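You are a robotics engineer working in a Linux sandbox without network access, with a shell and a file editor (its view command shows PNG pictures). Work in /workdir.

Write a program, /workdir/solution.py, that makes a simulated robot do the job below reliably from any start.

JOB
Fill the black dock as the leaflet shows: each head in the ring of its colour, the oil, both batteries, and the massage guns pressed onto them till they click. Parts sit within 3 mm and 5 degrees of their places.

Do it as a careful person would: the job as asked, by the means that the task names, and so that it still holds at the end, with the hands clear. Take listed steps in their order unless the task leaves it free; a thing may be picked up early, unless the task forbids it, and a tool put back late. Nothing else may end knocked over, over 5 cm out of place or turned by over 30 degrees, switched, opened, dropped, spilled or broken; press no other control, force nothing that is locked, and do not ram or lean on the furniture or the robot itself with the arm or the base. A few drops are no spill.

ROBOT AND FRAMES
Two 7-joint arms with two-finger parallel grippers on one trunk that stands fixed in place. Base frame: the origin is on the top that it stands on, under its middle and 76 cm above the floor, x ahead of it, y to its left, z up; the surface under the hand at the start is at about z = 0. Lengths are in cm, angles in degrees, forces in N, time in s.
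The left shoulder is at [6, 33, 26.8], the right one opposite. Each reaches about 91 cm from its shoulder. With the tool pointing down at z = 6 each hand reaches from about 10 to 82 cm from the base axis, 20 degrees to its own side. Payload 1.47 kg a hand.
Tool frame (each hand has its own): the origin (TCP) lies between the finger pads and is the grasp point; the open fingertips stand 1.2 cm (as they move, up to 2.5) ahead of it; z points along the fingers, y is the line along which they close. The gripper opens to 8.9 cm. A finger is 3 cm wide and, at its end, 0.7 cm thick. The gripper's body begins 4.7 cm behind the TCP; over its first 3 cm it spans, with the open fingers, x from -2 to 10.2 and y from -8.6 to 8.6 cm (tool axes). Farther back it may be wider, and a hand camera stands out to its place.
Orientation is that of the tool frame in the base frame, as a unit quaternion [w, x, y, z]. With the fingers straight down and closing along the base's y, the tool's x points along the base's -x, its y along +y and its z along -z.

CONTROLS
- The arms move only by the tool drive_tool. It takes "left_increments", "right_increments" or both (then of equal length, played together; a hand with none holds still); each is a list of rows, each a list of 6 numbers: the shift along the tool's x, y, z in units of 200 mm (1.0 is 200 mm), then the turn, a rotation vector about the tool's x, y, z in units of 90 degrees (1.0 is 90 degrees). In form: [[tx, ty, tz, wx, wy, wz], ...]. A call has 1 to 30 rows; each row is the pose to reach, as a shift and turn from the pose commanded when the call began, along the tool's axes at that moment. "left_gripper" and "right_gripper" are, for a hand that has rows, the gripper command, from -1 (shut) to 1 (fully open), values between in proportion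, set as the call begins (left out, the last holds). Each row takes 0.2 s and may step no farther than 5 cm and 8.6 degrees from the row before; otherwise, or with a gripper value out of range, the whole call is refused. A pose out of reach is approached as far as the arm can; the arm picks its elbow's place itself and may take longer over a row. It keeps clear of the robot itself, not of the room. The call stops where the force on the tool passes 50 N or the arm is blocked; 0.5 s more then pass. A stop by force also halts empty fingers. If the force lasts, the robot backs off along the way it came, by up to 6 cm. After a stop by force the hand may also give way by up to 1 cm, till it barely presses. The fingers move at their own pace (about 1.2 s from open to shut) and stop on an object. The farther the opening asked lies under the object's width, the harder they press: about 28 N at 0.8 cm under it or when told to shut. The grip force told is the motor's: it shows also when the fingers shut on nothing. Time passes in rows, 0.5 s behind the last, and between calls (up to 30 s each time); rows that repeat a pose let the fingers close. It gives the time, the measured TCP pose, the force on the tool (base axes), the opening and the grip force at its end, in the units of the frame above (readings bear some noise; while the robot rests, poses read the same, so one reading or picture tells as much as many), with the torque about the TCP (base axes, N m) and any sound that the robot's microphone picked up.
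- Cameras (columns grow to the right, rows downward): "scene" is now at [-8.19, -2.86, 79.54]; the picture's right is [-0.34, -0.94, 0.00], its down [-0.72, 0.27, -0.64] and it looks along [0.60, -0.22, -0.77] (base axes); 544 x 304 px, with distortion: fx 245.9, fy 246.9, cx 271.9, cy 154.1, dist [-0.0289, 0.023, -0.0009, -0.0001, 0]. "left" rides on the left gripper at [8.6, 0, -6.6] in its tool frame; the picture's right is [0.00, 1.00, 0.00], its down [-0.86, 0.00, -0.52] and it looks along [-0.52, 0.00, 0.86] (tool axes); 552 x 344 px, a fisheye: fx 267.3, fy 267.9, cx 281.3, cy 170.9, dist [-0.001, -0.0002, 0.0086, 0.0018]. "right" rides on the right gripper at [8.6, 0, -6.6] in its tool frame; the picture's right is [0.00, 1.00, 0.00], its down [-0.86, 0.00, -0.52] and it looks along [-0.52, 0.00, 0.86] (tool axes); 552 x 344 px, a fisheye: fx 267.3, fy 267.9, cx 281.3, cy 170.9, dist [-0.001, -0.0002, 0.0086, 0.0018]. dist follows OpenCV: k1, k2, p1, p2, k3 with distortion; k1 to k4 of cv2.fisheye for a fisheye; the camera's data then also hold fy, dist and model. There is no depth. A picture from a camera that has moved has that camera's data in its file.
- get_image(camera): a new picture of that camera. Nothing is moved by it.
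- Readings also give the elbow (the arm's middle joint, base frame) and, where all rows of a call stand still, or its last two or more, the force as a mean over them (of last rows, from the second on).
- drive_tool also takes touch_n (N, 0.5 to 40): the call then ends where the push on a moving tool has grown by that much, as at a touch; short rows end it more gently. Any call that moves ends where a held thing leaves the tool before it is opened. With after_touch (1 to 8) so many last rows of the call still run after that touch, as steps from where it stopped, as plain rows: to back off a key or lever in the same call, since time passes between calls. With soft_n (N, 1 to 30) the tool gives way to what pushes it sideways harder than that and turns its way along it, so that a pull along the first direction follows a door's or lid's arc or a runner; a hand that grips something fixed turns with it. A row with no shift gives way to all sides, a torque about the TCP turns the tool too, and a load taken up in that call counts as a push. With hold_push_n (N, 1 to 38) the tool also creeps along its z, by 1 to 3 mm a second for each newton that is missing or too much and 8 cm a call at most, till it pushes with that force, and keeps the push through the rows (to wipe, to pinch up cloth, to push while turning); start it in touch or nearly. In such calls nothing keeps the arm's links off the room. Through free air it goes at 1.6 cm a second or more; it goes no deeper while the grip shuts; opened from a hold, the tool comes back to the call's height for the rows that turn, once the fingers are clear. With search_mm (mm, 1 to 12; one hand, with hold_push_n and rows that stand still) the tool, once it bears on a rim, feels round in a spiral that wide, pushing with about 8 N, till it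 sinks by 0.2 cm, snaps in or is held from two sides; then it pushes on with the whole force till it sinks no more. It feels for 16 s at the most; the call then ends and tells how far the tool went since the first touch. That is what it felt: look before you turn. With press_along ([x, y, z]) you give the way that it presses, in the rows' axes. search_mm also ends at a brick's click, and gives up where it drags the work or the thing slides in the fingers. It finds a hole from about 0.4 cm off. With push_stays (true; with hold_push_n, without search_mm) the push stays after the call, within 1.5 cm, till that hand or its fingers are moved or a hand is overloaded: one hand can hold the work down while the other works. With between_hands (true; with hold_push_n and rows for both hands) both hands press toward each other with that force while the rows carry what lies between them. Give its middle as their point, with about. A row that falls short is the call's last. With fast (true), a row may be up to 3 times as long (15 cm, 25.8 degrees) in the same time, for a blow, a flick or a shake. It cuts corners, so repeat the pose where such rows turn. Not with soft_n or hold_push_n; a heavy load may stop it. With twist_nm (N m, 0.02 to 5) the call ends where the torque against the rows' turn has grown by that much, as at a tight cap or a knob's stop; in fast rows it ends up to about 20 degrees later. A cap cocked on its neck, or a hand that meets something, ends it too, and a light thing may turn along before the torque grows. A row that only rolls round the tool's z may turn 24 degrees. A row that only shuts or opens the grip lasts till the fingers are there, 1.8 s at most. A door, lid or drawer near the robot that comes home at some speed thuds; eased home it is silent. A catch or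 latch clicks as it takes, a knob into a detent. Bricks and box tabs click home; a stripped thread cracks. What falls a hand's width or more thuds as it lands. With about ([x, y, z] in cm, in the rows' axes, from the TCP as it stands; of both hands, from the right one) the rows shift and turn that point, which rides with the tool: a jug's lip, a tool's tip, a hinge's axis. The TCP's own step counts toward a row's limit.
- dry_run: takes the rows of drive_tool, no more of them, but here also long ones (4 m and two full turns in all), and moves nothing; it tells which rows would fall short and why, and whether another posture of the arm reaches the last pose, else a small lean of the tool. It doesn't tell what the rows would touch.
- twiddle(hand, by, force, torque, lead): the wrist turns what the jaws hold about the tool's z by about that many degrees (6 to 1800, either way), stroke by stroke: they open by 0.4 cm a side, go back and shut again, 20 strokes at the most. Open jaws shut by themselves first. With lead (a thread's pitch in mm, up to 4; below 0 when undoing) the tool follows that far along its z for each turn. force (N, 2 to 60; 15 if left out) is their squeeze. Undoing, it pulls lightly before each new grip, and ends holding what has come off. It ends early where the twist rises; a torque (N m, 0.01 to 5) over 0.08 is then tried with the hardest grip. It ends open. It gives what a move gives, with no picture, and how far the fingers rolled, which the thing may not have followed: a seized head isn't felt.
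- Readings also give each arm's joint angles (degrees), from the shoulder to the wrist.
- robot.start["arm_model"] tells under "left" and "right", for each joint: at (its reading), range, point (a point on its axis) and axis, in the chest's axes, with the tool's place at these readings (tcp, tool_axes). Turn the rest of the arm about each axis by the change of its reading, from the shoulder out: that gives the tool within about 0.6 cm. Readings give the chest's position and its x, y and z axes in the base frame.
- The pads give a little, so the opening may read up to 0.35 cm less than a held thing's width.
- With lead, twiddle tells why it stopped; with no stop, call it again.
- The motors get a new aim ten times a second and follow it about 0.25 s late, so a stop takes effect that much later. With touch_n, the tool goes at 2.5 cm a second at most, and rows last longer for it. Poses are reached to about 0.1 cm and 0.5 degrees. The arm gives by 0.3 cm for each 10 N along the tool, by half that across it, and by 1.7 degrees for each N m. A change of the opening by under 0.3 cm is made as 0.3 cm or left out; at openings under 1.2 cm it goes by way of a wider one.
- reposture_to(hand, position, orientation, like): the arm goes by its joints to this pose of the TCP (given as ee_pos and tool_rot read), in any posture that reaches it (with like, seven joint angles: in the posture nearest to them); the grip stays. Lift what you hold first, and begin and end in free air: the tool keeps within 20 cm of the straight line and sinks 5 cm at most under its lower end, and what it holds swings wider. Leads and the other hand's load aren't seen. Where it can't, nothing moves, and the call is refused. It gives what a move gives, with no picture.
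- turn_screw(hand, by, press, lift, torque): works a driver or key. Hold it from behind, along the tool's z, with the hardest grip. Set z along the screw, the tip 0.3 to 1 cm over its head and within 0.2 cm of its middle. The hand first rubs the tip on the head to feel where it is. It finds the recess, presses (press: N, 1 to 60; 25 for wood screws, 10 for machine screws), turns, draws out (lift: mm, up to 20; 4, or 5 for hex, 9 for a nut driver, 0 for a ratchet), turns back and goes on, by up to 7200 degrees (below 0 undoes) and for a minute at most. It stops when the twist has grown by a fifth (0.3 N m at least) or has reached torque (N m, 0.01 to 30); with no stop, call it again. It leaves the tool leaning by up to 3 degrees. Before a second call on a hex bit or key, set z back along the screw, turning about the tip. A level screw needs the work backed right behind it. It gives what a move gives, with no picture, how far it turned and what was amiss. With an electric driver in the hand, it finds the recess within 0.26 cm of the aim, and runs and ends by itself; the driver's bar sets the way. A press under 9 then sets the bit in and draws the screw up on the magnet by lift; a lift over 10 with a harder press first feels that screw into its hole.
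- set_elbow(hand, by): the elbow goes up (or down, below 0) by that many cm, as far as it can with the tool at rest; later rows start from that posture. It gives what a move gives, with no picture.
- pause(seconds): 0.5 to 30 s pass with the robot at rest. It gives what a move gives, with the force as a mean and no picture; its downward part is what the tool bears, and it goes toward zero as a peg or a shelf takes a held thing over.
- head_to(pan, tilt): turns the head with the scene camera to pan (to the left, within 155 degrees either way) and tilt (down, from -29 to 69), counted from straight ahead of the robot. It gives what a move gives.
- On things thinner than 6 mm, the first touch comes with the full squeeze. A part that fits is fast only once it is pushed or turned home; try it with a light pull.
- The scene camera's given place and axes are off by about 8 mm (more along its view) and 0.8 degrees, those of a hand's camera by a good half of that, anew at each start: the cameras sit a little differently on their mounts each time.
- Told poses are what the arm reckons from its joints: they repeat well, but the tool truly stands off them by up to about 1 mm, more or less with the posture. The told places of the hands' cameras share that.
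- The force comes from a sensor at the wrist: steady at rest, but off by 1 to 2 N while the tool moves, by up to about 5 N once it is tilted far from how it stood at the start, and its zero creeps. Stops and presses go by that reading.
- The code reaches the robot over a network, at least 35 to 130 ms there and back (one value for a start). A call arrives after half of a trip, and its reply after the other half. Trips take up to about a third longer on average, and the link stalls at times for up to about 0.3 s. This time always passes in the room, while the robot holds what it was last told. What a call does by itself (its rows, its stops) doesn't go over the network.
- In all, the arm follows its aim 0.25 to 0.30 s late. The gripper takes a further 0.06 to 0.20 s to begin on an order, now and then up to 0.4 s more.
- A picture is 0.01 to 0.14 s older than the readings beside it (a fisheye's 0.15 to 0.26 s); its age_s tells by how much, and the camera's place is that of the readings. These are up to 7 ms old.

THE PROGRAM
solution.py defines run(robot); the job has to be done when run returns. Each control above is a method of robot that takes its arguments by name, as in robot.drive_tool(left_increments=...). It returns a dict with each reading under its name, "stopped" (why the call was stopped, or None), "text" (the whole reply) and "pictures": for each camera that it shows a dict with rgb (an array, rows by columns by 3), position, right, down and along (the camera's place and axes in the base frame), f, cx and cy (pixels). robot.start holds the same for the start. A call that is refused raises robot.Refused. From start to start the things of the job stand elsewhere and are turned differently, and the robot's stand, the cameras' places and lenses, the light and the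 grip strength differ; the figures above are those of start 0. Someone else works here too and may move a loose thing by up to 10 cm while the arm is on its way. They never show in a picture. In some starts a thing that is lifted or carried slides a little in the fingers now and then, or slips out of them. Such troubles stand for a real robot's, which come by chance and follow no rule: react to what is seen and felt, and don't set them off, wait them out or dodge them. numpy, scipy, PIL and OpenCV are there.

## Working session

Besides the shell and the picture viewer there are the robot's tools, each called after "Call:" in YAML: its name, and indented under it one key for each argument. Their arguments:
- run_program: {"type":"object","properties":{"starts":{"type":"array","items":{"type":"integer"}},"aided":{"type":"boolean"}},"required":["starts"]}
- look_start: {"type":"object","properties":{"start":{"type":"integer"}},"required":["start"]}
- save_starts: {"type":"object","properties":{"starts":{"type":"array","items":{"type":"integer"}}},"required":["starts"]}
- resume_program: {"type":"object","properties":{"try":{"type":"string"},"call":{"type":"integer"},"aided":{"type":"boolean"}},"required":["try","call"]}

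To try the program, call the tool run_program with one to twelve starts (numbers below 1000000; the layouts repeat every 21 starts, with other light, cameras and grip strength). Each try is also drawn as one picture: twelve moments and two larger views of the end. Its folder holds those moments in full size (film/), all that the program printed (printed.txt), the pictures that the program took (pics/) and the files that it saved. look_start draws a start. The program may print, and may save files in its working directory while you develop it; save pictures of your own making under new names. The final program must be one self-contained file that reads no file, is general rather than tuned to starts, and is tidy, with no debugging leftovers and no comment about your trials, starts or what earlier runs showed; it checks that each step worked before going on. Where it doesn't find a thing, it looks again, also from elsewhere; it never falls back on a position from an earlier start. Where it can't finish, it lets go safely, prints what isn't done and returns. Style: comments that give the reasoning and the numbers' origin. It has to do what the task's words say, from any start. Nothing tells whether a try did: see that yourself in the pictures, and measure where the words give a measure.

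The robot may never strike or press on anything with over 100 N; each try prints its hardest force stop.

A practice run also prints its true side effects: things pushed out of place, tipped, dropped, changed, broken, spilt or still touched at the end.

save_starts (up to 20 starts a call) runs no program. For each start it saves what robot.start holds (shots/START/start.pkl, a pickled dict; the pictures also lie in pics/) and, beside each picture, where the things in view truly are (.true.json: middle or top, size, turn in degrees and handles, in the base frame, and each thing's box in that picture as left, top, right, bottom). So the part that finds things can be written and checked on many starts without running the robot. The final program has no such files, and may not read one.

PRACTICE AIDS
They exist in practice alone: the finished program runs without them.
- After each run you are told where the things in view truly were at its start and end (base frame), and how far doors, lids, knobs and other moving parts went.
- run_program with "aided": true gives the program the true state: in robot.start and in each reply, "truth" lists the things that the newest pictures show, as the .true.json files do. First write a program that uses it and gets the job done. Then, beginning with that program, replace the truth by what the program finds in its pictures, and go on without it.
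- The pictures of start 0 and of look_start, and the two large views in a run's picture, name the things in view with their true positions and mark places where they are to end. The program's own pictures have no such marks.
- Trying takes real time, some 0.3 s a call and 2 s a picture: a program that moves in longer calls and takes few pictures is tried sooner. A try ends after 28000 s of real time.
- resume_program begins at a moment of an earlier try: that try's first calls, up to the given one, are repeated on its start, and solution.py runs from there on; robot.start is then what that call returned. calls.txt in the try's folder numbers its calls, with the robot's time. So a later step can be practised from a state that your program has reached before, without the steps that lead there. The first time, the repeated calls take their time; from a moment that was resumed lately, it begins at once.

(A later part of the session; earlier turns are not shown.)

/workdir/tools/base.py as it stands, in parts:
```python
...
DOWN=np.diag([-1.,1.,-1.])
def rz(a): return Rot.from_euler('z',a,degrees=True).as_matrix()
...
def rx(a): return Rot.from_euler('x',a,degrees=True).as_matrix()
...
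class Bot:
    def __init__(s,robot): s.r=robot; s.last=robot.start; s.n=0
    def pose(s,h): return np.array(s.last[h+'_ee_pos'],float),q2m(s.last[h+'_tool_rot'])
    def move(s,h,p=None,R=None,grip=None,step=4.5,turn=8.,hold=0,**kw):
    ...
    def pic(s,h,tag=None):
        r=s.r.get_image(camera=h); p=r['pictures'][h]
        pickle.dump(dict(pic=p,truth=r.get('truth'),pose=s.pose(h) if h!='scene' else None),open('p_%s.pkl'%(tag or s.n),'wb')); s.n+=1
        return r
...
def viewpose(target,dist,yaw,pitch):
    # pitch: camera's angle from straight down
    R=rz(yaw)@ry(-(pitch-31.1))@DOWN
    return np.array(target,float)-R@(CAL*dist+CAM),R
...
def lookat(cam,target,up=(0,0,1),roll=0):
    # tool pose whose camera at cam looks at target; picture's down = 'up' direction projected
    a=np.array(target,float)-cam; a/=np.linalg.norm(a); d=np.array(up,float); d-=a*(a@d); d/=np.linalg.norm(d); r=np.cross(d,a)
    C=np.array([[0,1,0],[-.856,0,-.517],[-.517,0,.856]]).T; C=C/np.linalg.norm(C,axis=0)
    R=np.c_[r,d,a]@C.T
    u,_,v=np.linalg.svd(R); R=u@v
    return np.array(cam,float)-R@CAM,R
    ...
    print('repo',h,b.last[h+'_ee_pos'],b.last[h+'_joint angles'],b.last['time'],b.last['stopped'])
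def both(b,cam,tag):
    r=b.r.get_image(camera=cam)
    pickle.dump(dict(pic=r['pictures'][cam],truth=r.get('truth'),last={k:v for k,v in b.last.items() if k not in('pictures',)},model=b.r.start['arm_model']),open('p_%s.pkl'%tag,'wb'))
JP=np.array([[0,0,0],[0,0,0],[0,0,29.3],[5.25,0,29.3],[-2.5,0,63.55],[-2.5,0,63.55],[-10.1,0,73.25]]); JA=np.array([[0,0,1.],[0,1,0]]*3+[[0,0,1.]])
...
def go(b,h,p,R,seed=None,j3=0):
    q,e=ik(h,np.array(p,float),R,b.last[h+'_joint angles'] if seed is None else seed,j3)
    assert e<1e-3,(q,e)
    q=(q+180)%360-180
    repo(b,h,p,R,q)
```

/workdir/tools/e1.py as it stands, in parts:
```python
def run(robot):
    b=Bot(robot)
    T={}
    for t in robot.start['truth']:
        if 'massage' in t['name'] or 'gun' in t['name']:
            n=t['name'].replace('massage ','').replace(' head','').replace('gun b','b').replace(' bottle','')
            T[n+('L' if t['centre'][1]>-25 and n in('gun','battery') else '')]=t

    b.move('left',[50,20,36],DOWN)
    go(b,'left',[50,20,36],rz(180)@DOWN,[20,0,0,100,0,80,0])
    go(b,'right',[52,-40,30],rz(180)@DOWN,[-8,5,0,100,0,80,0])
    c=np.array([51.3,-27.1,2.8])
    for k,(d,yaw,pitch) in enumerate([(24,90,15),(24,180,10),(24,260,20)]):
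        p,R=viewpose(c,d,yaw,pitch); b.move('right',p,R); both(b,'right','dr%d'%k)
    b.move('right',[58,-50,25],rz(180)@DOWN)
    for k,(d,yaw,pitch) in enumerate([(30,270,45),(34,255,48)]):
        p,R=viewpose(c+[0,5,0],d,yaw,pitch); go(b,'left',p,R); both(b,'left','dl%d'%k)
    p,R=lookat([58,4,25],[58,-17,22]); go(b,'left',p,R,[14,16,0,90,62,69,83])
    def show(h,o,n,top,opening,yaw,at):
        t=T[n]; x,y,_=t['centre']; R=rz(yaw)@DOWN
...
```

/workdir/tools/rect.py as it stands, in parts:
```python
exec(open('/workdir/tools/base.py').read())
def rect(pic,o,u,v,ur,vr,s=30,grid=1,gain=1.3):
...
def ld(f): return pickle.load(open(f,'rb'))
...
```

View /workdir/v/a.png

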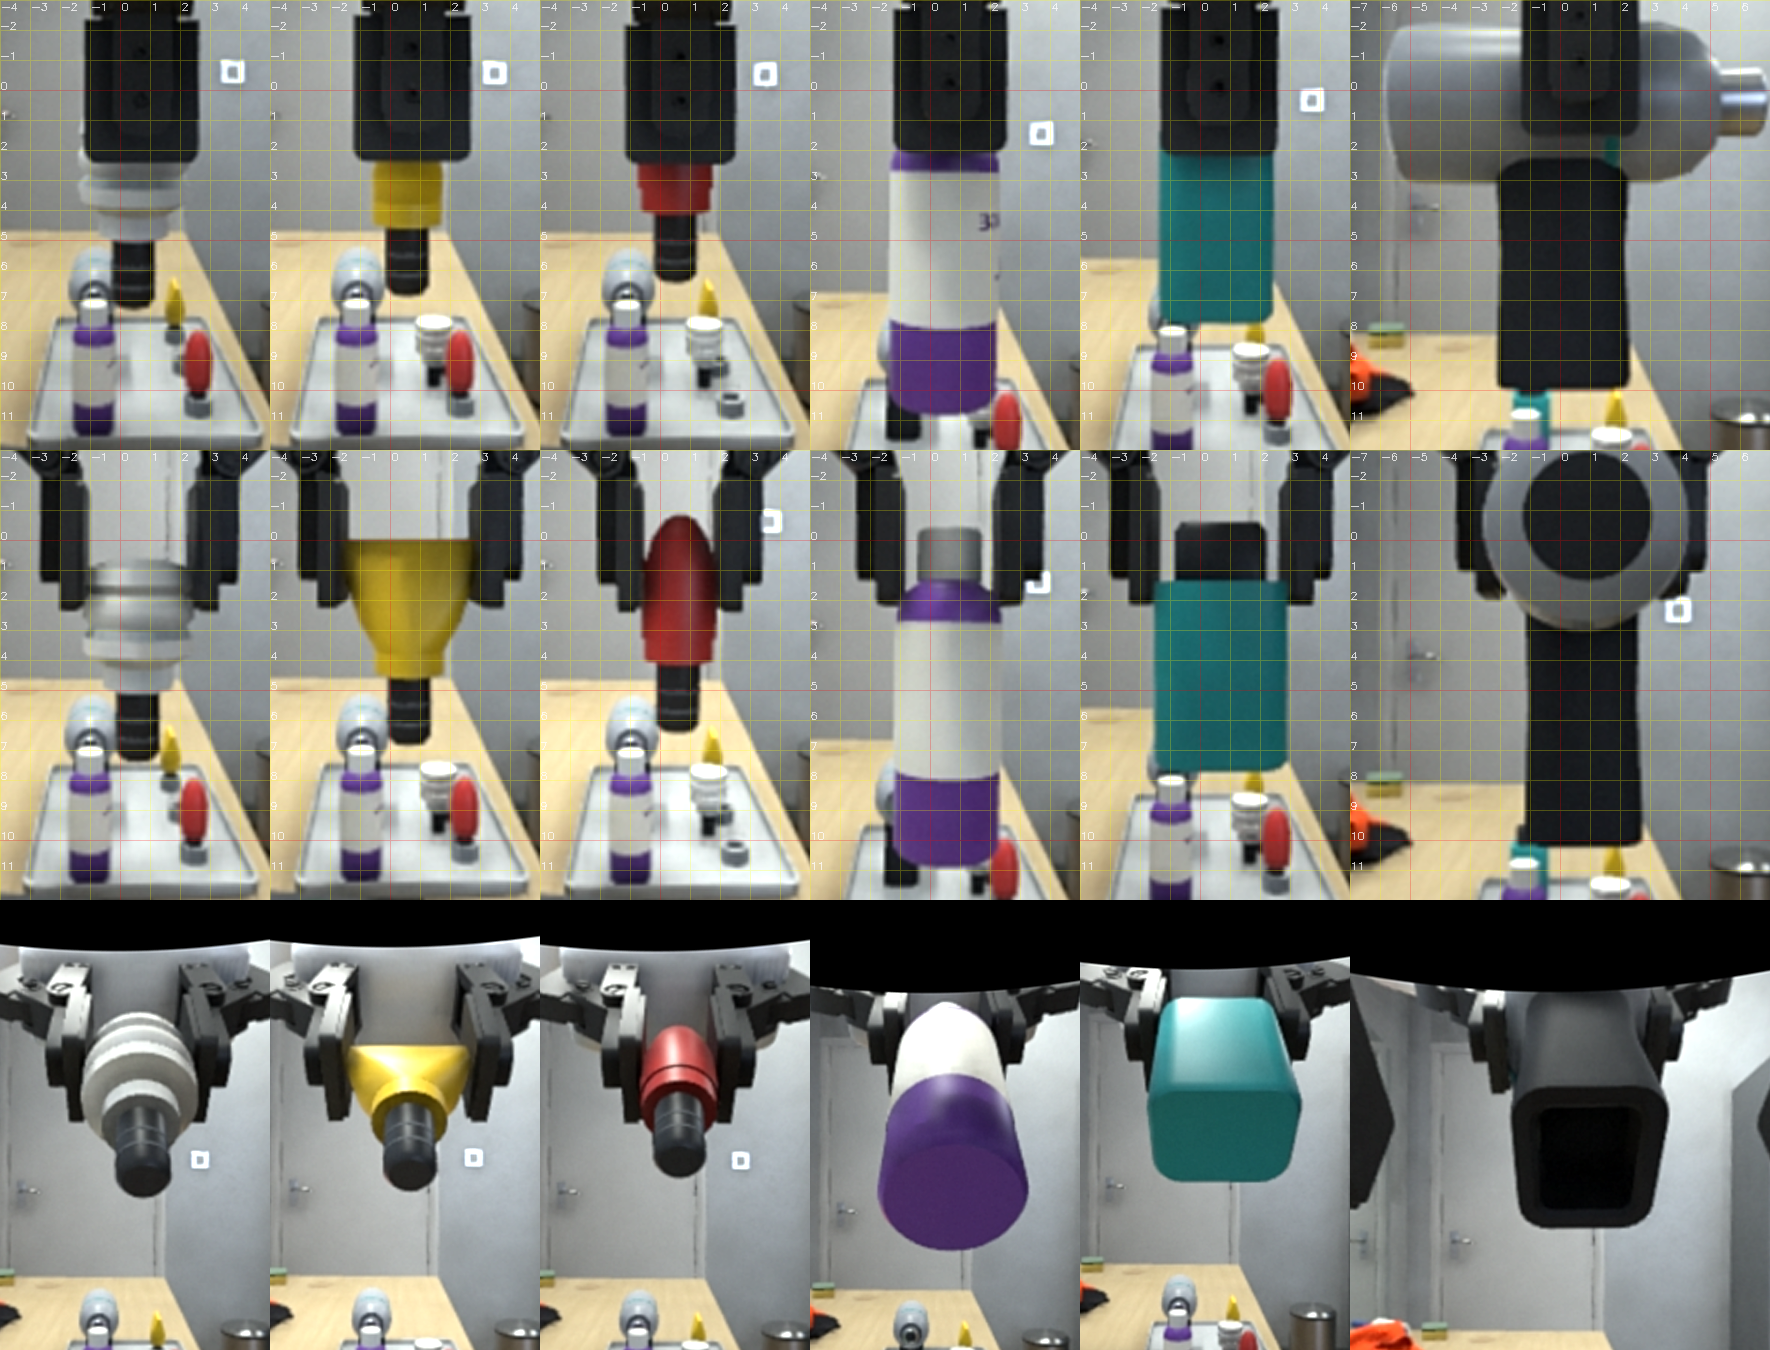

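```bash
cd /workdir; mkdir -p src; cat > src/a_geometry.py <<'E'
import itertools

import cv2
import numpy as np
from scipy.spatial import ConvexHull
from scipy.spatial.transform import Rotation

# ---------------------------------------------------------------------------------------------
# Geometry. Lengths are in cm, angles in degrees, poses are 4 x 4 matrices.
# ---------------------------------------------------------------------------------------------

X, Y, Z = np.eye(3)


def unit(v):
    return v / (np.linalg.norm(v, axis=-1, keepdims=True) + 1e-12)


def pose(position=(0, 0, 0), axes=np.eye(3)):
    result = np.eye(4)
    result[:3, :3], result[:3, 3] = axes, position
    return result


def turn(axis, degrees):
    return pose(axes=Rotation.from_rotvec(axis * np.radians(degrees)).as_matrix())


def inverse(p):
    return pose(-p[:3, 3] @ p[:3, :3], p[:3, :3].T)


def apply(p, points):
    return points @ p[:3, :3].T + p[:3, 3]


def angle_between(a, b):
    return np.degrees(np.arccos(np.clip(unit(a) @ unit(b), -1, 1)))


def heading(v):
    return np.degrees(np.arctan2(v[1], v[0]))


def wrap(degrees, period=360):
    return (degrees + period / 2) % period - period / 2


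def gap(a, b):
    """The distance and the angle between two poses."""
    cosine = (np.trace(a[:3, :3].T @ b[:3, :3]) - 1) / 2
    return np.linalg.norm(a[:3, 3] - b[:3, 3]), np.degrees(np.arccos(np.clip(cosine, -1, 1)))


class Solid:
    """A convex piece of one colour, kept as its corners and as the planes of its faces."""

    def __init__(self, colour, corners):
        hull = ConvexHull(corners)
        self.colour = colour
        self.corners = hull.points[hull.vertices]
        self.triangles = hull.points[hull.simplices]
        self.normals = hull.equations[:, :3]
        self.planes = np.unique(hull.equations.round(4), axis=0)
        self.centre = (self.corners.min(0) + self.corners.max(0)) / 2
        self.radius = np.linalg.norm(self.corners - self.centre, axis=1).max()

    def distance(self, points):
        """How far points lie outside (below 0: inside); off a corner it errs on the near side."""
        return (points @ self.planes[:, :3].T + self.planes[:, 3]).max(1)

    def entry(self, eye, rays):
        """How far from the eye each ray enters the piece (inf: it passes by)."""
        depth = np.full(len(rays), np.inf)
        to_centre = self.centre - eye
        near = np.flatnonzero(to_centre @ to_centre - (rays @ to_centre) ** 2 < self.radius ** 2)
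        if len(near):
            slope = rays[near] @ self.planes[:, :3].T + 1e-12
            reach = -(self.planes[:, :3] @ eye + self.planes[:, 3]) / slope
            first = np.where(slope < 0, reach, 0).max(1)
            last = np.where(slope > 0, reach, np.inf).min(1)
            depth[near] = np.where(first < last, first, np.inf)
        return depth


def section(z, width, depth, corner=None):
    """A level outline about the z axis: an ellipse, or a rectangle with rounded corners."""
    a = np.radians(np.arange(28) * 360 / 28 + 180 / 28)
    c, s = np.cos(a), np.sin(a)
    if corner is None:
        return np.c_[width / 2 * c, depth / 2 * s, np.full(28, z)] * [1.004, 1.004, 1]
    return np.c_[np.sign(c) * (width / 2 - corner) + corner * c,
                 np.sign(s) * (depth / 2 - corner) + corner * s, np.full(28, z)]


def loft(colour, sections, at=np.eye(4)):
    return Solid(colour, apply(at, np.vstack([section(*s) for s in sections])))


def lathe(colour, profile, at=np.eye(4)):
    """A turned piece from (height, radius) pairs."""
    return loft(colour, [(z, 2 * r, 2 * r) for z, r in profile], at)


def egg(z, radius, half_height, start=-80):
    """The profile of an ellipsoid, from the latitude start to its top."""
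    a = np.radians(np.linspace(start, 84, 10))
    return list(zip(z + half_height * np.sin(a), radius * np.cos(a)))


def block(colour, xs, ys, zs):
    return Solid(colour, np.array(list(itertools.product(xs, ys, zs)), float))
E
cat > /tmp/a.py <<'E'
exec(open('/workdir/tools/rect.py').read())
ims=[]
c=np.array([59.1,-20.3,2.85]); R=rz(86)
d=ld('/workdir/runs/006_start2/p_d1.pkl'); A=rect(d['pic'],c,R[:,0],-R[:,1],(-13,13),(-11,11),s=36,gain=1.6)
for f,c,yaw in (('l1',[64.5,8.2,0],92),('l2',[64.5,8.2,0],92),('l2',[64.2,16.2,0],92),('l3',[64.2,16.2,0],2)):
    d=ld(f'/workdir/runs/006_start2/p_{f}.pkl'); ims.append(rect(d['pic'],c,rz(yaw)[:,0],[0,0,-1],(-3.5,3.5),(-10,1),s=36,gain=1.5))
d=ld('/workdir/runs/010_start0/p_bullet_2.pkl')
B=np.vstack([np.hstack(ims[:2]),np.hstack(ims[2:])])
cv2.imwrite('/workdir/v/a.png',np.hstack([A,B]))
E
python3 /tmp/a.py
```

```text
(no output)
```

View /workdir/v/a.png

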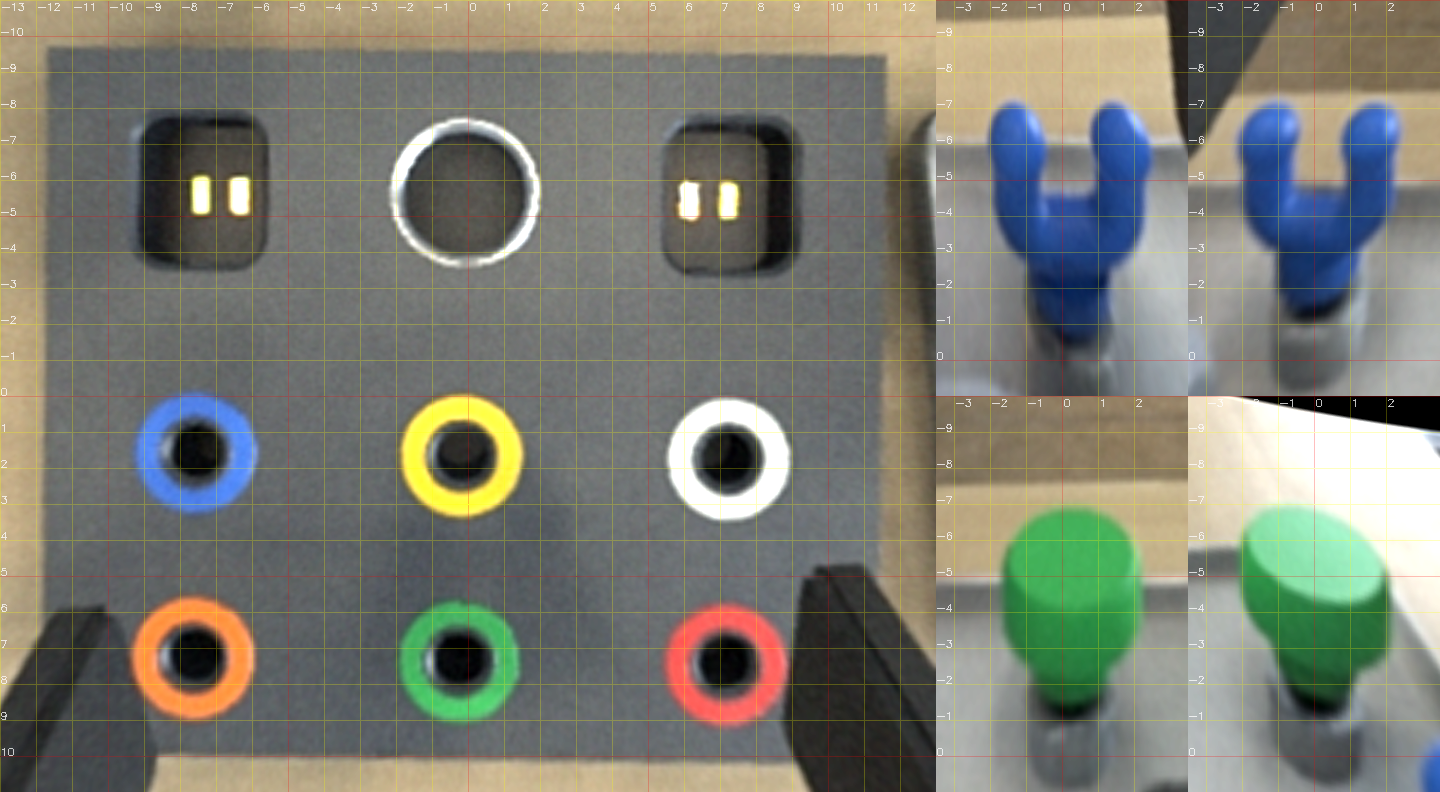

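```bash
cd /workdir; cat > tools/shapes0.py <<'E'
# parametrised shapes for measuring
P0={
'dock':dict(col=7.5,r1=-1.4,r2=-7.2,back=5.9,ro=1.7,ri=1.0,oo=2.1,oi=1.8,top=2.8,hx=11.8,hy=10.0),
'cushion':dict(sr=.7,sz=2.2,cr=1.15,cz=2.9,r1=1.72,z1=3.2,z2=3.9,r2=1.72,z3=4.6,z4=5.1,r3=1.6,z5=5.7,top=6.2),
'wedge':dict(sr=.7,sz=2.2,cr=1.12,cz=2.8,w1=3.1,d1=2.1,w2=3.9,d2=1.4,w3=4.2,d3=.4,top=6.4),
'bullet':dict(sr=.7,sz=2.2,cr=1.15,cz=2.8,r=1.2,zc=4.2,h=2.6),
'ball':dict(sr=.7,sz=2.2,cr=1.12,cz=2.9,r=2.1,zc=4.8,h=2.1),
'flat':dict(sr=.7,sz=2.2,cr=1.12,cz=2.9,r=1.9,z0=3.4,r0=1.5,z1=3.8,z2=5.1,top=5.2,rt=1.8),
'fork':dict(sr=.7,sz=2.2,cr=1.12,cz=2.9,bx=1.5,bz=6.15,br=.75,pr=.62,pz=4.4,px=1.45,mz=3.5,mr=.7,mx=.8),
'oil':dict(r=1.65,z1=2.5,z2=7.4,z3=7.8,r4=1.45,z4=8.2,r5=1.0,z5=8.5,rc=1.0,top=10.0),
'battery':dict(w=3.4,d=4.0,c=.7,h=5.6,pw=2.2,pd=2.8,pc=.4,top=7.3),
'gun':dict(w=3.4,d=4.0,c=.7,w2=3.2,d2=3.8,zm=4.0,zb=8.6,r=2.5,rear=-5.0,b0=1.6,b1=2.0,n0=3.2,n1=4.2,rn1=2.15,n2=4.8,rn2=1.5,rs=.95,tip=6.4,rb=2.53,rc=1.6),
}
def build(kind,p):
    g=type('P',(),p)
    def head(c): return [lathe('black',[(0,g.sr-.15),(.2,g.sr),(g.sz,g.sr)]),lathe(c,[(g.sz,g.cr),(g.cz,g.cr)])]
    if kind=='dock':
        S=[block('dock',(-g.hx,g.hx),(-g.hy,g.hy),(0,g.top))]
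        for c,x,y in (('blue',-1,g.r1),('yellow',0,g.r1),('white',1,g.r1),('orange',-1,g.r2),('green',0,g.r2),('red',1,g.r2)):
            S+=[lathe(c,[(g.top,g.ro),(g.top+.02,g.ro)],pose((x*g.col,y,0))),lathe('black',[(g.top,g.ri),(g.top+.03,g.ri)],pose((x*g.col,y,0)))]
        S+=[lathe('steel',[(g.top,g.oo),(g.top+.02,g.oo)],pose((0,g.back,0))),lathe('black',[(g.top,g.oi),(g.top+.03,g.oi)],pose((0,g.back,0)))]
        return S
    if kind=='cushion': return head('white')+[lathe('white',[(g.cz,1.3),(g.z1,g.r1),(g.z2,g.r1),(g.z2+.3,1.4)]),lathe('white',[(g.z3-.4,1.4),(g.z3,g.r2),(g.z4,g.r2),(g.z4+.3,1.4)]),lathe('white',[(g.z5-.3,1.4),(g.z5,g.r3),(g.top,g.r3)])]
    if kind=='wedge': return head('yellow')+[loft('yellow',[(g.cz,2.1,2.1),(4.0,g.w1,g.d1),(5.3,g.w2,g.d2),(g.top,g.w3,g.d3,.15)])]
    if kind=='bullet': return head('red')+[lathe('red',egg(g.zc,g.r,g.h,-33))]
    if kind=='ball': return head('orange')+[lathe('orange',egg(g.zc,g.r,g.h,-62)+egg(g.zc,g.r,g.h,-54))]
    if kind=='flat': return head('green')+[lathe('green',[(g.cz,1.1),(g.z0,g.r0),(g.z1,g.r),(g.z2,g.r),(g.top,g.rt)])]
    if kind=='fork':
        def pill(a,ra,b,rb):
            s=lathe('blue',egg(0,1,1)).corners; return Solid('blue',np.r_[s*ra+a,s*rb+b])
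        S=head('blue')+[pill([-g.mx,0,g.mz],g.mr,[g.mx,0,g.mz],g.mr)]
        for s in(-1,1): S+=[pill([s*g.mx,0,g.mz],g.mr,[s*g.px,0,g.pz],g.pr),pill([s*g.px,0,g.pz],g.pr,[s*g.bx,0,g.bz-.4],g.pr),lathe('blue',egg(g.bz-.4,g.br,g.br),pose((s*g.bx,0,0)))]
        return S
    if kind=='oil': return [lathe('purple',[(0,g.r-.1),(.1,g.r),(g.z1,g.r)]),lathe('white',[(g.z1,g.r),(g.z2,g.r)]),lathe('purple',[(g.z2,g.r),(g.z3,g.r),(g.z4,g.r4),(g.z5,g.r5)]),lathe('white',[(g.z5,g.rc),(g.top,g.rc)])]
    if kind=='battery': return [loft('teal',[(0,g.w,g.d,g.c),(g.h,g.w,g.d,g.c)]),loft('black',[(g.h,g.pw,g.pd,g.pc),(g.top-.15,g.pw,g.pd,g.pc),(g.top,g.pw-.25,g.pd-.25,g.pc)])]
    if kind=='gun':
        B=pose((0,0,g.zb))@turn(X,90)
        return [loft('black',[(0,g.w,g.d,g.c),(g.zm,g.w2,g.d2,g.c)]),loft('black',[(g.zm,g.w2,g.d2,g.c),(g.zb-1,g.w,g.d,g.c)]),
          lathe('grey',[(g.rear,g.r-.1),(g.rear+.1,g.r),(g.b0,g.r)],B),lathe('teal',[(g.b0,g.rb),(g.b1,g.rb)],B),lathe('grey',[(g.b1,g.r),(g.n0,g.r),(g.n1,g.rn1),(g.n2,g.rn2)],B),lathe('steel',[(g.n2,g.rs),(g.tip,g.rs)],B),lathe('black',[(g.rear-.03,g.rc),(g.rear,g.rc)],B)]
E
cat > tools/vis0.py <<'E'
def finger_reach(opening):
    return 5.5*np.sqrt(1-((opening/2-.9)/5.5)**2)-3.0
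def finger_solids(opening):
    h=opening/2; tip=finger_reach(opening); S=[]
    for s in (-1,1):
        S+=[block('finger',(-1.65,1.65),(s*(h-.05),s*(h+1.45)),(tip-4.2,tip+.1)),
            Solid('finger',np.array([[x,s*y,z] for x in(-1.6,1.6) for y,z in((h-.1,tip-4.2),(h+1.5,tip-3.4),(h+4.2,tip-6.5),(h+2,tip-8),(h-1,tip-7))]))]
    return S
class Thing:
    def __init__(s,kind,solids,p): s.kind=kind; s.solids=solids; s.pose=p
class View:
    def __init__(s,pic,hand,tool,opening,mounts):
        s.rgb=pic['rgb'].astype(np.float32); s.hand=hand; s.mounts=mounts
        ax=np.array([pic['right'],pic['down'],pic['along']]).T; u,_,v=np.linalg.svd(ax)
        s.told=pose(pic['position'],u@v); s.f=np.array([pic['f'],pic['fy']]); s.c=np.array([pic['cx'],pic['cy']]); s.k=np.array(pic['dist'])
        s.fingers=Thing('fingers',finger_solids(opening),tool)
    @property
    def camera(s): return s.told@s.mounts[s.hand]
    def project(s,P):
        d=apply(inverse(s.camera),P); r=np.hypot(d[...,0],d[...,1])+1e-9; t=np.arctan2(r,d[...,2]); t2=t*t
        td=t*(1+t2*(s.k[0]+t2*(s.k[1]+t2*(s.k[2]+t2*s.k[3]))))
        return d[...,:2]*(td/r)[...,None]*s.f+s.c
def first_hit(eye,points,things):
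    rays=unit(points-eye); depth=np.full(len(rays),np.inf); who=np.full(len(rays),None,object); col=np.full(len(rays),'',object)
    for th in things:
        inv=inverse(th.pose); e=apply(inv,eye); r=rays@inv[:3,:3].T
        for so in th.solids:
            d=so.entry(e,r); k=d<depth; depth[k]=d[k]; who[k]=so; col[k]=so.colour
    return who,col
def outline(view,thing,others,step=2.5):
    eyew=view.camera[:3,3]; eye=apply(inverse(thing.pose),eyew); P=[];N=[];I=[]
    for i,so in enumerate(thing.solids):
        d=so.corners-eye; ax=unit(so.centre-eye); e1=unit(np.cross(ax,[.3,.5,.8])); e2=np.cross(ax,e1)
        flat=np.c_[d@e1,d@e2]/np.maximum(d@ax,1e-3)[:,None]
        A=so.corners[cv2.convexHull(flat.astype(np.float32),returnPoints=False)[:,0]]; B=np.roll(A,-1,0)
        n=np.cross(unit(A-eye),unit(B-eye)); ln=np.linalg.norm(n,axis=1)*view.f[0]; n=unit(n); n*=-np.sign(n@ax)[:,None]
        end=np.cumsum(ln); at=np.arange(step/2,end[-1],max(step,end[-1]/120)); k=np.searchsorted(end,at); f=(end[k]-at)/ln[k]
        P.append(A[k]*f[:,None]+B[k]*(1-f[:,None])); N.append(n[k]); I.append(np.full(len(k),i))
    P=apply(thing.pose,np.vstack(P)); N=np.vstack(N)@thing.pose[:3,:3].T; I=np.concatenate(I)
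    px=np.linalg.norm(P-eyew,axis=1,keepdims=True)/view.f[0]
    uv=view.project(P); ok=(uv>6).all(1)&(uv<np.array(view.rgb.shape[1::-1])-7).all(1)&(np.linalg.norm(uv-view.c,axis=1)<290)
    P,N,I,px=P[ok],N[ok],I[ok],px[ok]
    scene=[thing,view.fingers]+[o for o in others if o is not thing]
    who,cin=first_hit(eyew,P-N*px*.7,scene); _,cout=first_hit(eyew,P+N*px*1.5,scene)
    ok=np.array([w is thing.solids[i] for w,i in zip(who,I)],bool)&(cin!=cout)&(cout!='finger')
    return P[ok],N[ok],I[ok],cin[ok],cout[ok]
def edges(view,P,N,reach):
    uv=view.project(P); dn=(view.project(P+N*.01)-uv)/.01; sc=np.linalg.norm(dn,axis=1); dn/=sc[:,None]; tg=dn[:,::-1]*[1,-1]
    s=np.arange(-reach-1,reach+1.01,.5)
    prof=sum(cv2.remap(view.rgb,(uv[:,None]+dn[:,None]*s[:,None]+tg[:,None]*t).astype(np.float32),None,cv2.INTER_CUBIC) for t in(-1,0,1))/3
    g=np.linalg.norm(prof[:,3:]-prof[:,:-3],axis=2); ss=(s[3:]+s[:-3])/2
    k=np.clip((g*np.exp(-.5*(ss/reach/.8)**2)).argmax(1),1,len(ss)-2); i=np.arange(len(k))
    for _ in range(2): k=np.clip(k+(g[i,k+1]>g[i,k])-(g[i,k-1]>g[i,k]).astype(int),1,len(ss)-2)
    a,b,c=g[i,k-1],g[i,k],g[i,k+1]; off=ss[k]+.5*np.clip(.5*(a-c)/np.minimum(a-2*b+c,-1e-3),-1,1)
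    return off/sc,sc,b
E
cat > tools/meas.py <<'E'
import pickle,sys,glob
exec(open('/workdir/src/a_geometry.py').read()); exec(open('/workdir/tools/shapes0.py').read()); exec(open('/workdir/tools/vis0.py').read())
from scipy.optimize import least_squares
np.set_printoptions(precision=2,suppress=True,linewidth=200)
def q2m(q): return Rotation.from_quat([q[1],q[2],q[3],q[0]]).as_matrix()
def delta(v): return pose(v[:3],Rotation.from_rotvec(v[3:6]).as_matrix())
def loadview(f,hand,mounts):
    d=pickle.load(open(f,'rb'))
    if 'last' in d: tool=pose(d['last'][hand+'_ee_pos'],q2m(d['last'][hand+'_tool_rot'])); w=d['last'][hand+'_width']
    else: tool=pose(*d['pose']); w=8.88
    v=View(d['pic'],hand,tool,w,mounts); v.d=d; v.name=f; return v
def tpose(kind,c,yaw):
    H=dict(dock=2.8,cushion=6.2,wedge=6.4,bullet=6.8,ball=6.9,flat=5.2,fork=6.5,oil=10,battery=7.3,gun=11.1)[kind]
    return pose(c)@turn(Z,yaw)@pose((0,.7 if kind=='gun' else 0,-H/2))
def overlay(v,things,s=4,crop=None,others=()):
    im=cv2.resize(np.clip(v.rgb[:,:,::-1]*1.4,0,255).astype(np.uint8),None,fx=s,fy=s,interpolation=cv2.INTER_CUBIC); U=[]
    for t in things:
        P=outline(v,t,list(things)+list(others),2)[0]; uv=(v.project(P)+.5)*s-.5; U.append(uv)
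        for u in uv: cv2.circle(im,tuple(np.round(u).astype(int)),1,(255,0,255),-1)
    if crop:
        U=np.vstack(U); c=((U.min(0)+U.max(0))/2).astype(int) if len(U) else np.array([0,0]); im=cv2.copyMakeBorder(im,crop,crop,crop,crop,0); im=im[c[1]+crop//2:c[1]+crop//2+crop,c[0]+crop//2:c[0]+crop//2+crop]
    return im
def tile(ims,cols,out):
    h=max(i.shape[0] for i in ims); w=max(i.shape[1] for i in ims); rows=(len(ims)+cols-1)//cols
    M=np.zeros((rows*h,cols*w,3),np.uint8)
    for k,i in enumerate(ims): M[k//cols*h:k//cols*h+i.shape[0],k%cols*w:k%cols*w+i.shape[1]]=i
    cv2.imwrite(out,M)
def joint(obs,mounts,params,free_shape,free_mount,reaches,posesig=(1,1,.05,.003,.003,.1),verbose=True):
    # obs: list of (view, thing, others, toolpose or None); thing.pose is in tool frame if thing.base is set
    things=list({id(o[1]):o[1] for o in obs}.values()); p0={k:dict(v) for k,v in params.items()}
    for t in things:
        if not hasattr(t,'prior'): t.prior=t.local.copy()
    for reach in reaches:
        M=[]
        for t in things: t.solids=build(t.kind,params[t.kind])
        for v,t,oth,base in obs:
            t.pose=base@t.local
            P,N,I,ci,co=outline(v,t,oth)
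            if len(P)<5: continue
            d,sc,g=edges(v,P,N,reach); Q=P+N*d[:,None]; cam=inverse(v.camera)
            n=unit(N-unit(Q-v.camera[:3,3])*np.sum(N*unit(Q-v.camera[:3,3]),1,keepdims=True))
            M.append((v,t,base,n@cam[:3,:3].T,I,sc*np.clip(g/25,0,1)))
        keys=[(k,n) for k in free_shape for n in params[k]]
        cache={}
        def sup(x):
            x=list(x); m={}
            for h in mounts:
                m[h]=mounts[h]@delta(np.array(x[:6])*[1,1,1,.1,.1,.1]) if h in free_mount else mounts[h]
                if h in free_mount: x=x[6:]
            L={}
            for t in things: L[id(t)]=t.local@delta(np.array(x[:6])*[1,1,1,.1,.1,.1]); x=x[6:]
            pp={k:dict(v) for k,v in params.items()}
            for (k,n),a in zip(keys,x): pp[k][n]+=a
            return m,L,pp
        def res(x):
            m,L,pp=sup(x); R=[]
            for v,t,base,n,I,w in M:
                key=(t.kind,tuple(pp[t.kind].values()))
                if key not in cache: cache[key]=build(t.kind,pp[t.kind])
                T=inverse(v.told@m[v.hand])@base@L[id(t)]; r=np.zeros(len(I)); nl=n@T[:3,:3]; o=n@T[:3,3]
                for i in np.unique(I): k=I==i; r[k]=(nl[k]@cache[key][i].corners.T).max(1)+o[k]
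                R.append(r*w)
            n=sum(map(len,R))
            for t in things:
                D=inverse(t.prior)@L[id(t)]; R.append(np.r_[D[:3,3],Rotation.from_matrix(D[:3,:3]).as_rotvec()]/np.array(getattr(t,'sig',posesig))*.5)
            R.append([(pp[k][nm]-p0[k][nm])/.15*.5 for k,nm in keys])
            return np.concatenate(R),n
        x=np.zeros(6*len(free_mount)+6*len(things)+len(keys)); r0,n=res(x)
        J=np.array([(res(np.eye(len(x))[i]*.01)[0]-r0)/.01 for i in range(len(x))]).T
        for it in range(8):
            r=r0+J@x; w=np.ones(len(r)); w[:n]=1/(1+(r[:n]/max(.35,reach/6))**2)
            x=np.linalg.solve((J.T*w)@J+1e-6*np.eye(len(x)),-(J.T*w)@r0)
        m,L,pp=sup(x); mounts.update(m)
        for t in things: t.local=L[id(t)]
        for k in pp: params[k].update(pp[k])
        r=(r0+J@x)[:n]
    if verbose: print('n',n,'med',np.median(abs(r)).round(3),'<1px',(abs(r)<1).mean().round(2))
    for t in things: t.solids=build(t.kind,params[t.kind]); t.pose=t.local
def mk(kind,p,params):
    t=Thing(kind,build(kind,params[kind]),p); t.local=p; return t
def showm(m):
    for h in m: print(h,m[h][:3,3],np.degrees(Rotation.from_matrix(m[h][:3,:3]).as_rotvec()))
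E
cat > /tmp/a.py <<'E'
exec(open('/workdir/tools/meas.py').read())
params={k:dict(v) for k,v in P0.items()}; I4=np.eye(4)
m={'left':I4.copy(),'right':I4.copy()}
V=[loadview(f'/workdir/runs/006_start2/p_d{i}.pkl','right',m) for i in (0,1,3,4,5,6,7,8,9)]
d=mk('dock',tpose('dock',[59.1,-20.3,1.4],86),params); d.sig=(1,1,.3,.003,.003,.1)
joint([(v,d,[],I4) for v in V],m,params,[],['right'],[10,8,5,3]); showm(m)
joint([(v,d,[],I4) for v in V],m,params,['dock'],['right'],[3,2,2]); showm(m); print({k:round(float(v),2) for k,v in params['dock'].items()},d.local[:3,3],heading(d.local[:3,0]))
for v in V:
    e=mk('dock',d.local.copy(),params); e.sig=(1,1,1,.1,.1,.1); joint([(v,e,[],I4)],m,params,[],[],[2,2]); print(e.local[:3,3]-d.local[:3,3],np.degrees(Rotation.from_matrix(e.local[:3,:3]@d.local[:3,:3].T).as_rotvec()))
pickle.dump((params,m),open('/workdir/v/m2.pkl','wb'))
E
time python3 /tmp/a.py
```

```text
n 5555 med 0.556 <1px 0.74
left [0. 0. 0.] [0. 0. 0.]
right [ 0.23 -0.24 -0.8 ] [-0.33 -0.04 -1.11]
n 5573 med 0.51 <1px 0.74
left [0. 0. 0.] [0. 0. 0.]
right [ 0.23 -0.35  0.04] [-0.67 -0.03 -0.41]
{'col': 7.22, 'r1': -1.35, 'r2': -6.92, 'back': 5.69, 'ro': 1.62, 'ri': 0.96, 'oo': 2.0, 'oi': 1.75, 'top': 2.92, 'hx': 11.35, 'hy': 9.58} [ 59.15 -20.21   0.48] 85.58194684945511
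n 556 med 0.193 <1px 0.99
[0.15 0.05 0.37] [ 0.26 -0.42  0.02]
n 635 med 0.204 <1px 0.97
[ 0.02 -0.04 -0.03] [ 0.22 -0.38  0.09]
n 595 med 0.16 <1px 0.97
[-0.19 -0.06 -0.01] [ 0.3  -0.08 -0.01]
n 630 med 0.17 <1px 0.96
[-0.01 -0.08  0.03] [ 0.34 -0.01  0.02]
n 643 med 0.162 <1px 0.97
[-0.    0.   -0.01] [0.17 0.05 0.03]
n 627 med 0.177 <1px 0.99
[-0.01  0.04 -0.01] [0.18 0.1  0.02]
n 640 med 0.181 <1px 0.99
[0.11 0.07 0.07] [ 0.17 -0.21  0.24]
n 640 med 0.17 <1px 0.96
[-0.09  0.01 -0.02] [0.26 0.52 0.03]
n 622 med 0.177 <1px 0.98
[0.05 0.1  0.09] [ 0.2  -0.22  0.01]
real	0m2.151s
user	0m2.419s
sys	0m0.116s
```

```bash
cd /workdir; python3 - <<'E'
s=open('tools/base.py').read()
s=s.replace("def both(b,cam,tag):\n","def both(b,cam,tag):\n    b.last=b.r.pause(seconds=1.0)\n")
open('tools/base.py','w').write(s)
s=open('tools/e1.py').read()
a=s.index("    c=np.array([51.3")
s=s[:a]+'''    c=np.array(T['gun dock']['centre'])+[0,0,1.4]
    for k,(d,yaw,pitch) in enumerate([(24,60,15),(20,120,25),(24,180,5),(30,200,20),(22,230,20),(26,290,35)]):
        p,R=viewpose(c,d,yaw,pitch); b.move('right',p,R); both(b,'right','dr%d'%k)
    b.move('right',[58,-50,25],rz(230)@DOWN)
    cr=np.array(T['left gun parts tray']['centre'])+[0,0,3]
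    for k,(o,d,yaw,pitch) in enumerate([([0,0,0],26,250,25),([0,-6,0],23,170,20),([0,6,0],23,190,20),([0,0,0],28,180,5),([0,0,0],25,100,30),([0,0,0],26,40,35)]):
        p,R=viewpose(cr+o,d,yaw,pitch); b.move('right',p,R); both(b,'right','tr%d'%k)
    b.move('right',[58,-50,25],rz(150)@DOWN)
    cl=np.array(T['right gun parts tray']['centre'])+[0,0,3]
    for k,(o,d,yaw,pitch) in enumerate([([0,0,0],26,30,25),([0,0,0],25,100,20),([2,-4,0],23,170,20),([2,6,0],23,190,20),([0,0,0],28,180,5),([0,0,0],25,240,30),([0,-4,0],26,280,40)]):
        p,R=viewpose(cl+o,d,yaw,pitch); b.move('left',p,R); both(b,'left','tl%d'%k)
    for k,(d,yaw,pitch) in enumerate([(30,270,45),(34,255,48)]):
        p,R=viewpose(c+[0,5,0],d,yaw,pitch); go(b,'left',p,R); both(b,'left','dl%d'%k)
    p,R=lookat([58,4,25],[58,-17,22]); go(b,'left',p,R,[14,16,0,90,62,69,83])
    def show(h,o,n,top,opening,yaw,at):
        t=T[n]; x,y,_=t['centre']; R=rz(yaw)@DOWN
        if y>-20: go(b,'left',[45,25,30],rz(180)@DOWN,[10,0,0,110,0,70,0])
        b.move(h,[x,y,22],R,grip=opening/4.45-1)
        b.move(h,[x,y,top+5],R); both(b,h,n+'_pre')
        b.move(h,[x,y,top],R,touch_n=8); both(b,h,n+'_at')
        b.move(h,grip=-1,hold=1)
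        b.move(h,[x,y,22],R); both(b,h,n+'_held')
        b.move(h,at,rz(180)@DOWN)
        if y>-20: pp,RR=lookat([58,4,25],[58,-17,22]); go(b,'left',pp,RR,[14,16,0,90,62,69,83])
        both(b,o,n+'_0')
        b.move(h,at,rz(90)@DOWN); both(b,o,n+'_1')
        b.move(h,at,rz(135)@DOWN); both(b,o,n+'_2')
        b.move(h,np.array(at)+[0,2,0],rx(35)@rz(100)@DOWN); both(b,o,n+'_3')
        b.move(h,at,rz(150)@DOWN)
        if y>-20: go(b,'left',[45,25,30],rz(180)@DOWN,[10,0,0,110,0,70,0])
        b.move(h,[x,y,22],R); b.move(h,[x,y,top+3],R,hold=2); b.move(h,[x,y,top-.3],R,touch_n=4)
        b.move(h,grip=opening/4.45-1,hold=1); b.move(h,[x,y,22],R)
    show('right','left','cushion',7.4,5.5,177,[58,-16,26])
    show('right','left','wedge',7.6,6,177,[58,-16,26])
    show('right','left','bullet',7.0,4.5,177,[58,-16,26])
    show('right','left','oil',11.3,5,177,[58,-16,28])
    show('right','left','battery',7.5,5.5,267,[58,-16,27])
    show('right','left','gun',10.2,7,267,[58,-18,29])
    show('right','left','ball',6.9,6,177,[58,-16,26])
    show('right','left','fork',8.0,6.2,142+90,[58,-16,26])
    print('end')
'''
s=s.replace("def run(robot):\n","def run(robot):\n    import sys,io; sys.stdout=open('log.txt','w',buffering=1)\n")
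open('tools/e1.py','w').write(s)
E
cat tools/base.py tools/e1.py > solution.py
```

```text
(no output)
```

Call:
run_program:
  starts: [0]
  aided: true

```text
start 0: the program ran to its end; ended at 463 s after 307 calls; force stops 0; side effects: none; picture: runs/011_start0/film.png
truly, at the start (base frame, cm): massage gun dock middle [51.3, -27.1, 1.4], turned 10.0 degrees; ball massage head middle [62.0, -4.9, 3.9], turned 94.0 degrees; flat massage head middle [60.8, 11.1, 3.0], turned 94.0 degrees; bullet massage head middle [63.5, -47.4, 3.8], turned 87.0 degrees; fork massage head middle [58.8, 2.9, 3.6], turned 142.0 degrees; wedge massage head middle [62.8, -63.4, 3.6], turned 87.0 degrees; cushion massage head middle [61.7, -52.3, 3.5], turned 107.0 degrees; massage oil bottle middle [54.9, -44.4, 5.4], turned 87.0 degrees; gun battery middle [54.0, -65.4, 4.1], turned 87.0 degrees; gun battery middle [52.0, 12.9, 4.1], turned 94.0 degrees; massage gun middle [54.4, -54.9, 6.0], turned 177.0 degrees; massage gun middle [52.7, 2.4, 6.0], turned 4.0 degrees; right massage gun parts tray middle [56.7, 2.8, 1.0], turned 94.0 degrees; massage gun dock leaflet middle [24.0, -11.8, 13.3], turned 96.0 degrees; left massage gun parts tray middle [58.4, -55.2, 1.0], turned 87.0 degrees; table box left latch middle [31.3, 32.7, 11.9], turned to 148.0 degrees (shut 0.0, open 150.0)
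truly, at the end (base frame, cm): massage gun dock middle [51.3, -27.1, 1.4], turned 10.0 degrees; ball massage head middle [62.0, -4.8, 3.9], turned 95.0 degrees; flat massage head middle [60.8, 11.1, 3.0], turned 94.0 degrees; bullet massage head middle [63.4, -47.4, 3.8], turned 85.0 degrees; fork massage head middle [58.8, 2.8, 3.6], turned 141.0 degrees; wedge massage head middle [62.6, -63.4, 3.6], turned 87.0 degrees; cushion massage head middle [61.5, -52.3, 3.5], turned 105.0 degrees; massage oil bottle middle [54.8, -44.4, 5.4], turned 87.0 degrees; gun battery middle [51.9, 12.9, 4.1], turned 94.0 degrees; massage gun middle [54.3, -54.9, 6.0], turned 177.0 degrees; massage gun middle [52.7, 2.4, 6.0], turned 7.0 degrees; right massage gun parts tray middle [56.7, 2.8, 1.0], turned 94.0 degrees; table box left latch middle [31.3, 32.7, 11.9], turned to 148.0 degrees (shut 0.0, open 150.0); storage box middle [31.0, 50.0, 8.0], turned 91.0 degrees; green t-shirt middle [53.7, 48.0, 3.0], its own corners (two of the hem, then the upper outer ends) [[61.4, 45.9, 0.2], [54.8, 50.9, 0.5], [54.9, 56.6, 0.1], [59.2, 39.1, 0.1]], the middle of its top edge [43.8, 50.5, 0.9], 18% lying open; massage gun dock leaflet middle [24.0, -11.8, 13.3], turned 96.0 degrees
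truly, parts that move: table box left latch turns from 0 (shut) to 150 (open) degrees: 148 at the start, 148 to 148 on the way, 148 at the end
```

```bash
cd /workdir; grep stopped runs/011_start0/log.txt | sed -E 's/ J \[[^]]*\]//' | cut -c1-200 | grep -v "in row 1 " ; cat > /tmp/a.py <<'E'
exec(open('/workdir/tools/meas.py').read())
params={k:dict(v) for k,v in P0.items()}; I4=np.eye(4); D='/workdir/runs/011_start0/'
m={'left':I4.copy(),'right':I4.copy()}
V=[loadview(D+f'p_dr{i}.pkl','right',m) for i in range(6)]
d=mk('dock',tpose('dock',[51.3,-27.1,1.4],10),params); d.sig=(1,1,.3,.003,.003,.1)
joint([(v,d,[],I4) for v in V],m,params,[],['right'],[10,8,5,3]); showm(m)
joint([(v,d,[],I4) for v in V],m,params,['dock'],['right'],[3,2,2]); showm(m); print({k:round(float(v),2) for k,v in params['dock'].items()},d.local[:3,3],heading(d.local[:3,0]))
for v in V:
    e=mk('dock',d.local.copy(),params); e.sig=(1,1,1,.1,.1,.1); joint([(v,e,[],I4)],m,params,[],[],[2,2]); print(e.local[:3,3]-d.local[:3,3],np.degrees(Rotation.from_matrix(e.local[:3,:3]@d.local[:3,:3].T).as_rotvec()))
    print('   told cam in tool',(inverse(v.fingers.pose)@v.told)[:3,3])
E
time python3 /tmp/a.py
```

```text
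n 3739 med 0.227 <1px 0.93
left [0. 0. 0.] [0. 0. 0.]
right [-0.15 -0.34 -0.01] [-0.21  0.13 -0.25]
n 3727 med 0.16 <1px 0.96
left [0. 0. 0.] [0. 0. 0.]
right [-0.16 -0.33 -0.  ] [-0.2   0.15 -0.28]
{'col': 7.5, 'r1': -1.4, 'r2': -7.21, 'back': 6.0, 'ro': 1.68, 'ri': 1.0, 'oo': 2.11, 'oi': 1.86, 'top': 2.6, 'hx': 11.77, 'hy': 9.98} [ 51.28 -27.15  -0.  ] 9.838996265094025
n 646 med 0.14 <1px 0.97
[0.   0.01 0.01] [ 0.11 -0.01  0.03]
   told cam in tool [ 8.62 -0.04 -6.54]
n 724 med 0.171 <1px 0.96
[-0.01 -0.   -0.  ] [0.   0.03 0.03]
   told cam in tool [ 8.67  0.02 -6.52]
n 628 med 0.13 <1px 0.99
[-0. -0.  0.] [-0.06  0.17 -0.05]
   told cam in tool [ 8.63  0.01 -6.51]
n 534 med 0.162 <1px 0.94
[ 0.02 -0.    0.01] [ 0.04 -0.09 -0.01]
   told cam in tool [ 8.63  0.03 -6.52]
n 646 med 0.142 <1px 0.94
[ 0.    0.01 -0.  ] [-0.05 -0.07  0.01]
   told cam in tool [ 8.63  0.03 -6.52]
n 548 med 0.15 <1px 0.96
[-0.01 -0.    0.01] [ 0.01 -0.04  0.01]
   told cam in tool [ 8.62  0.   -6.53]
real	0m2.154s
user	0m2.097s
sys	0m0.207s
```

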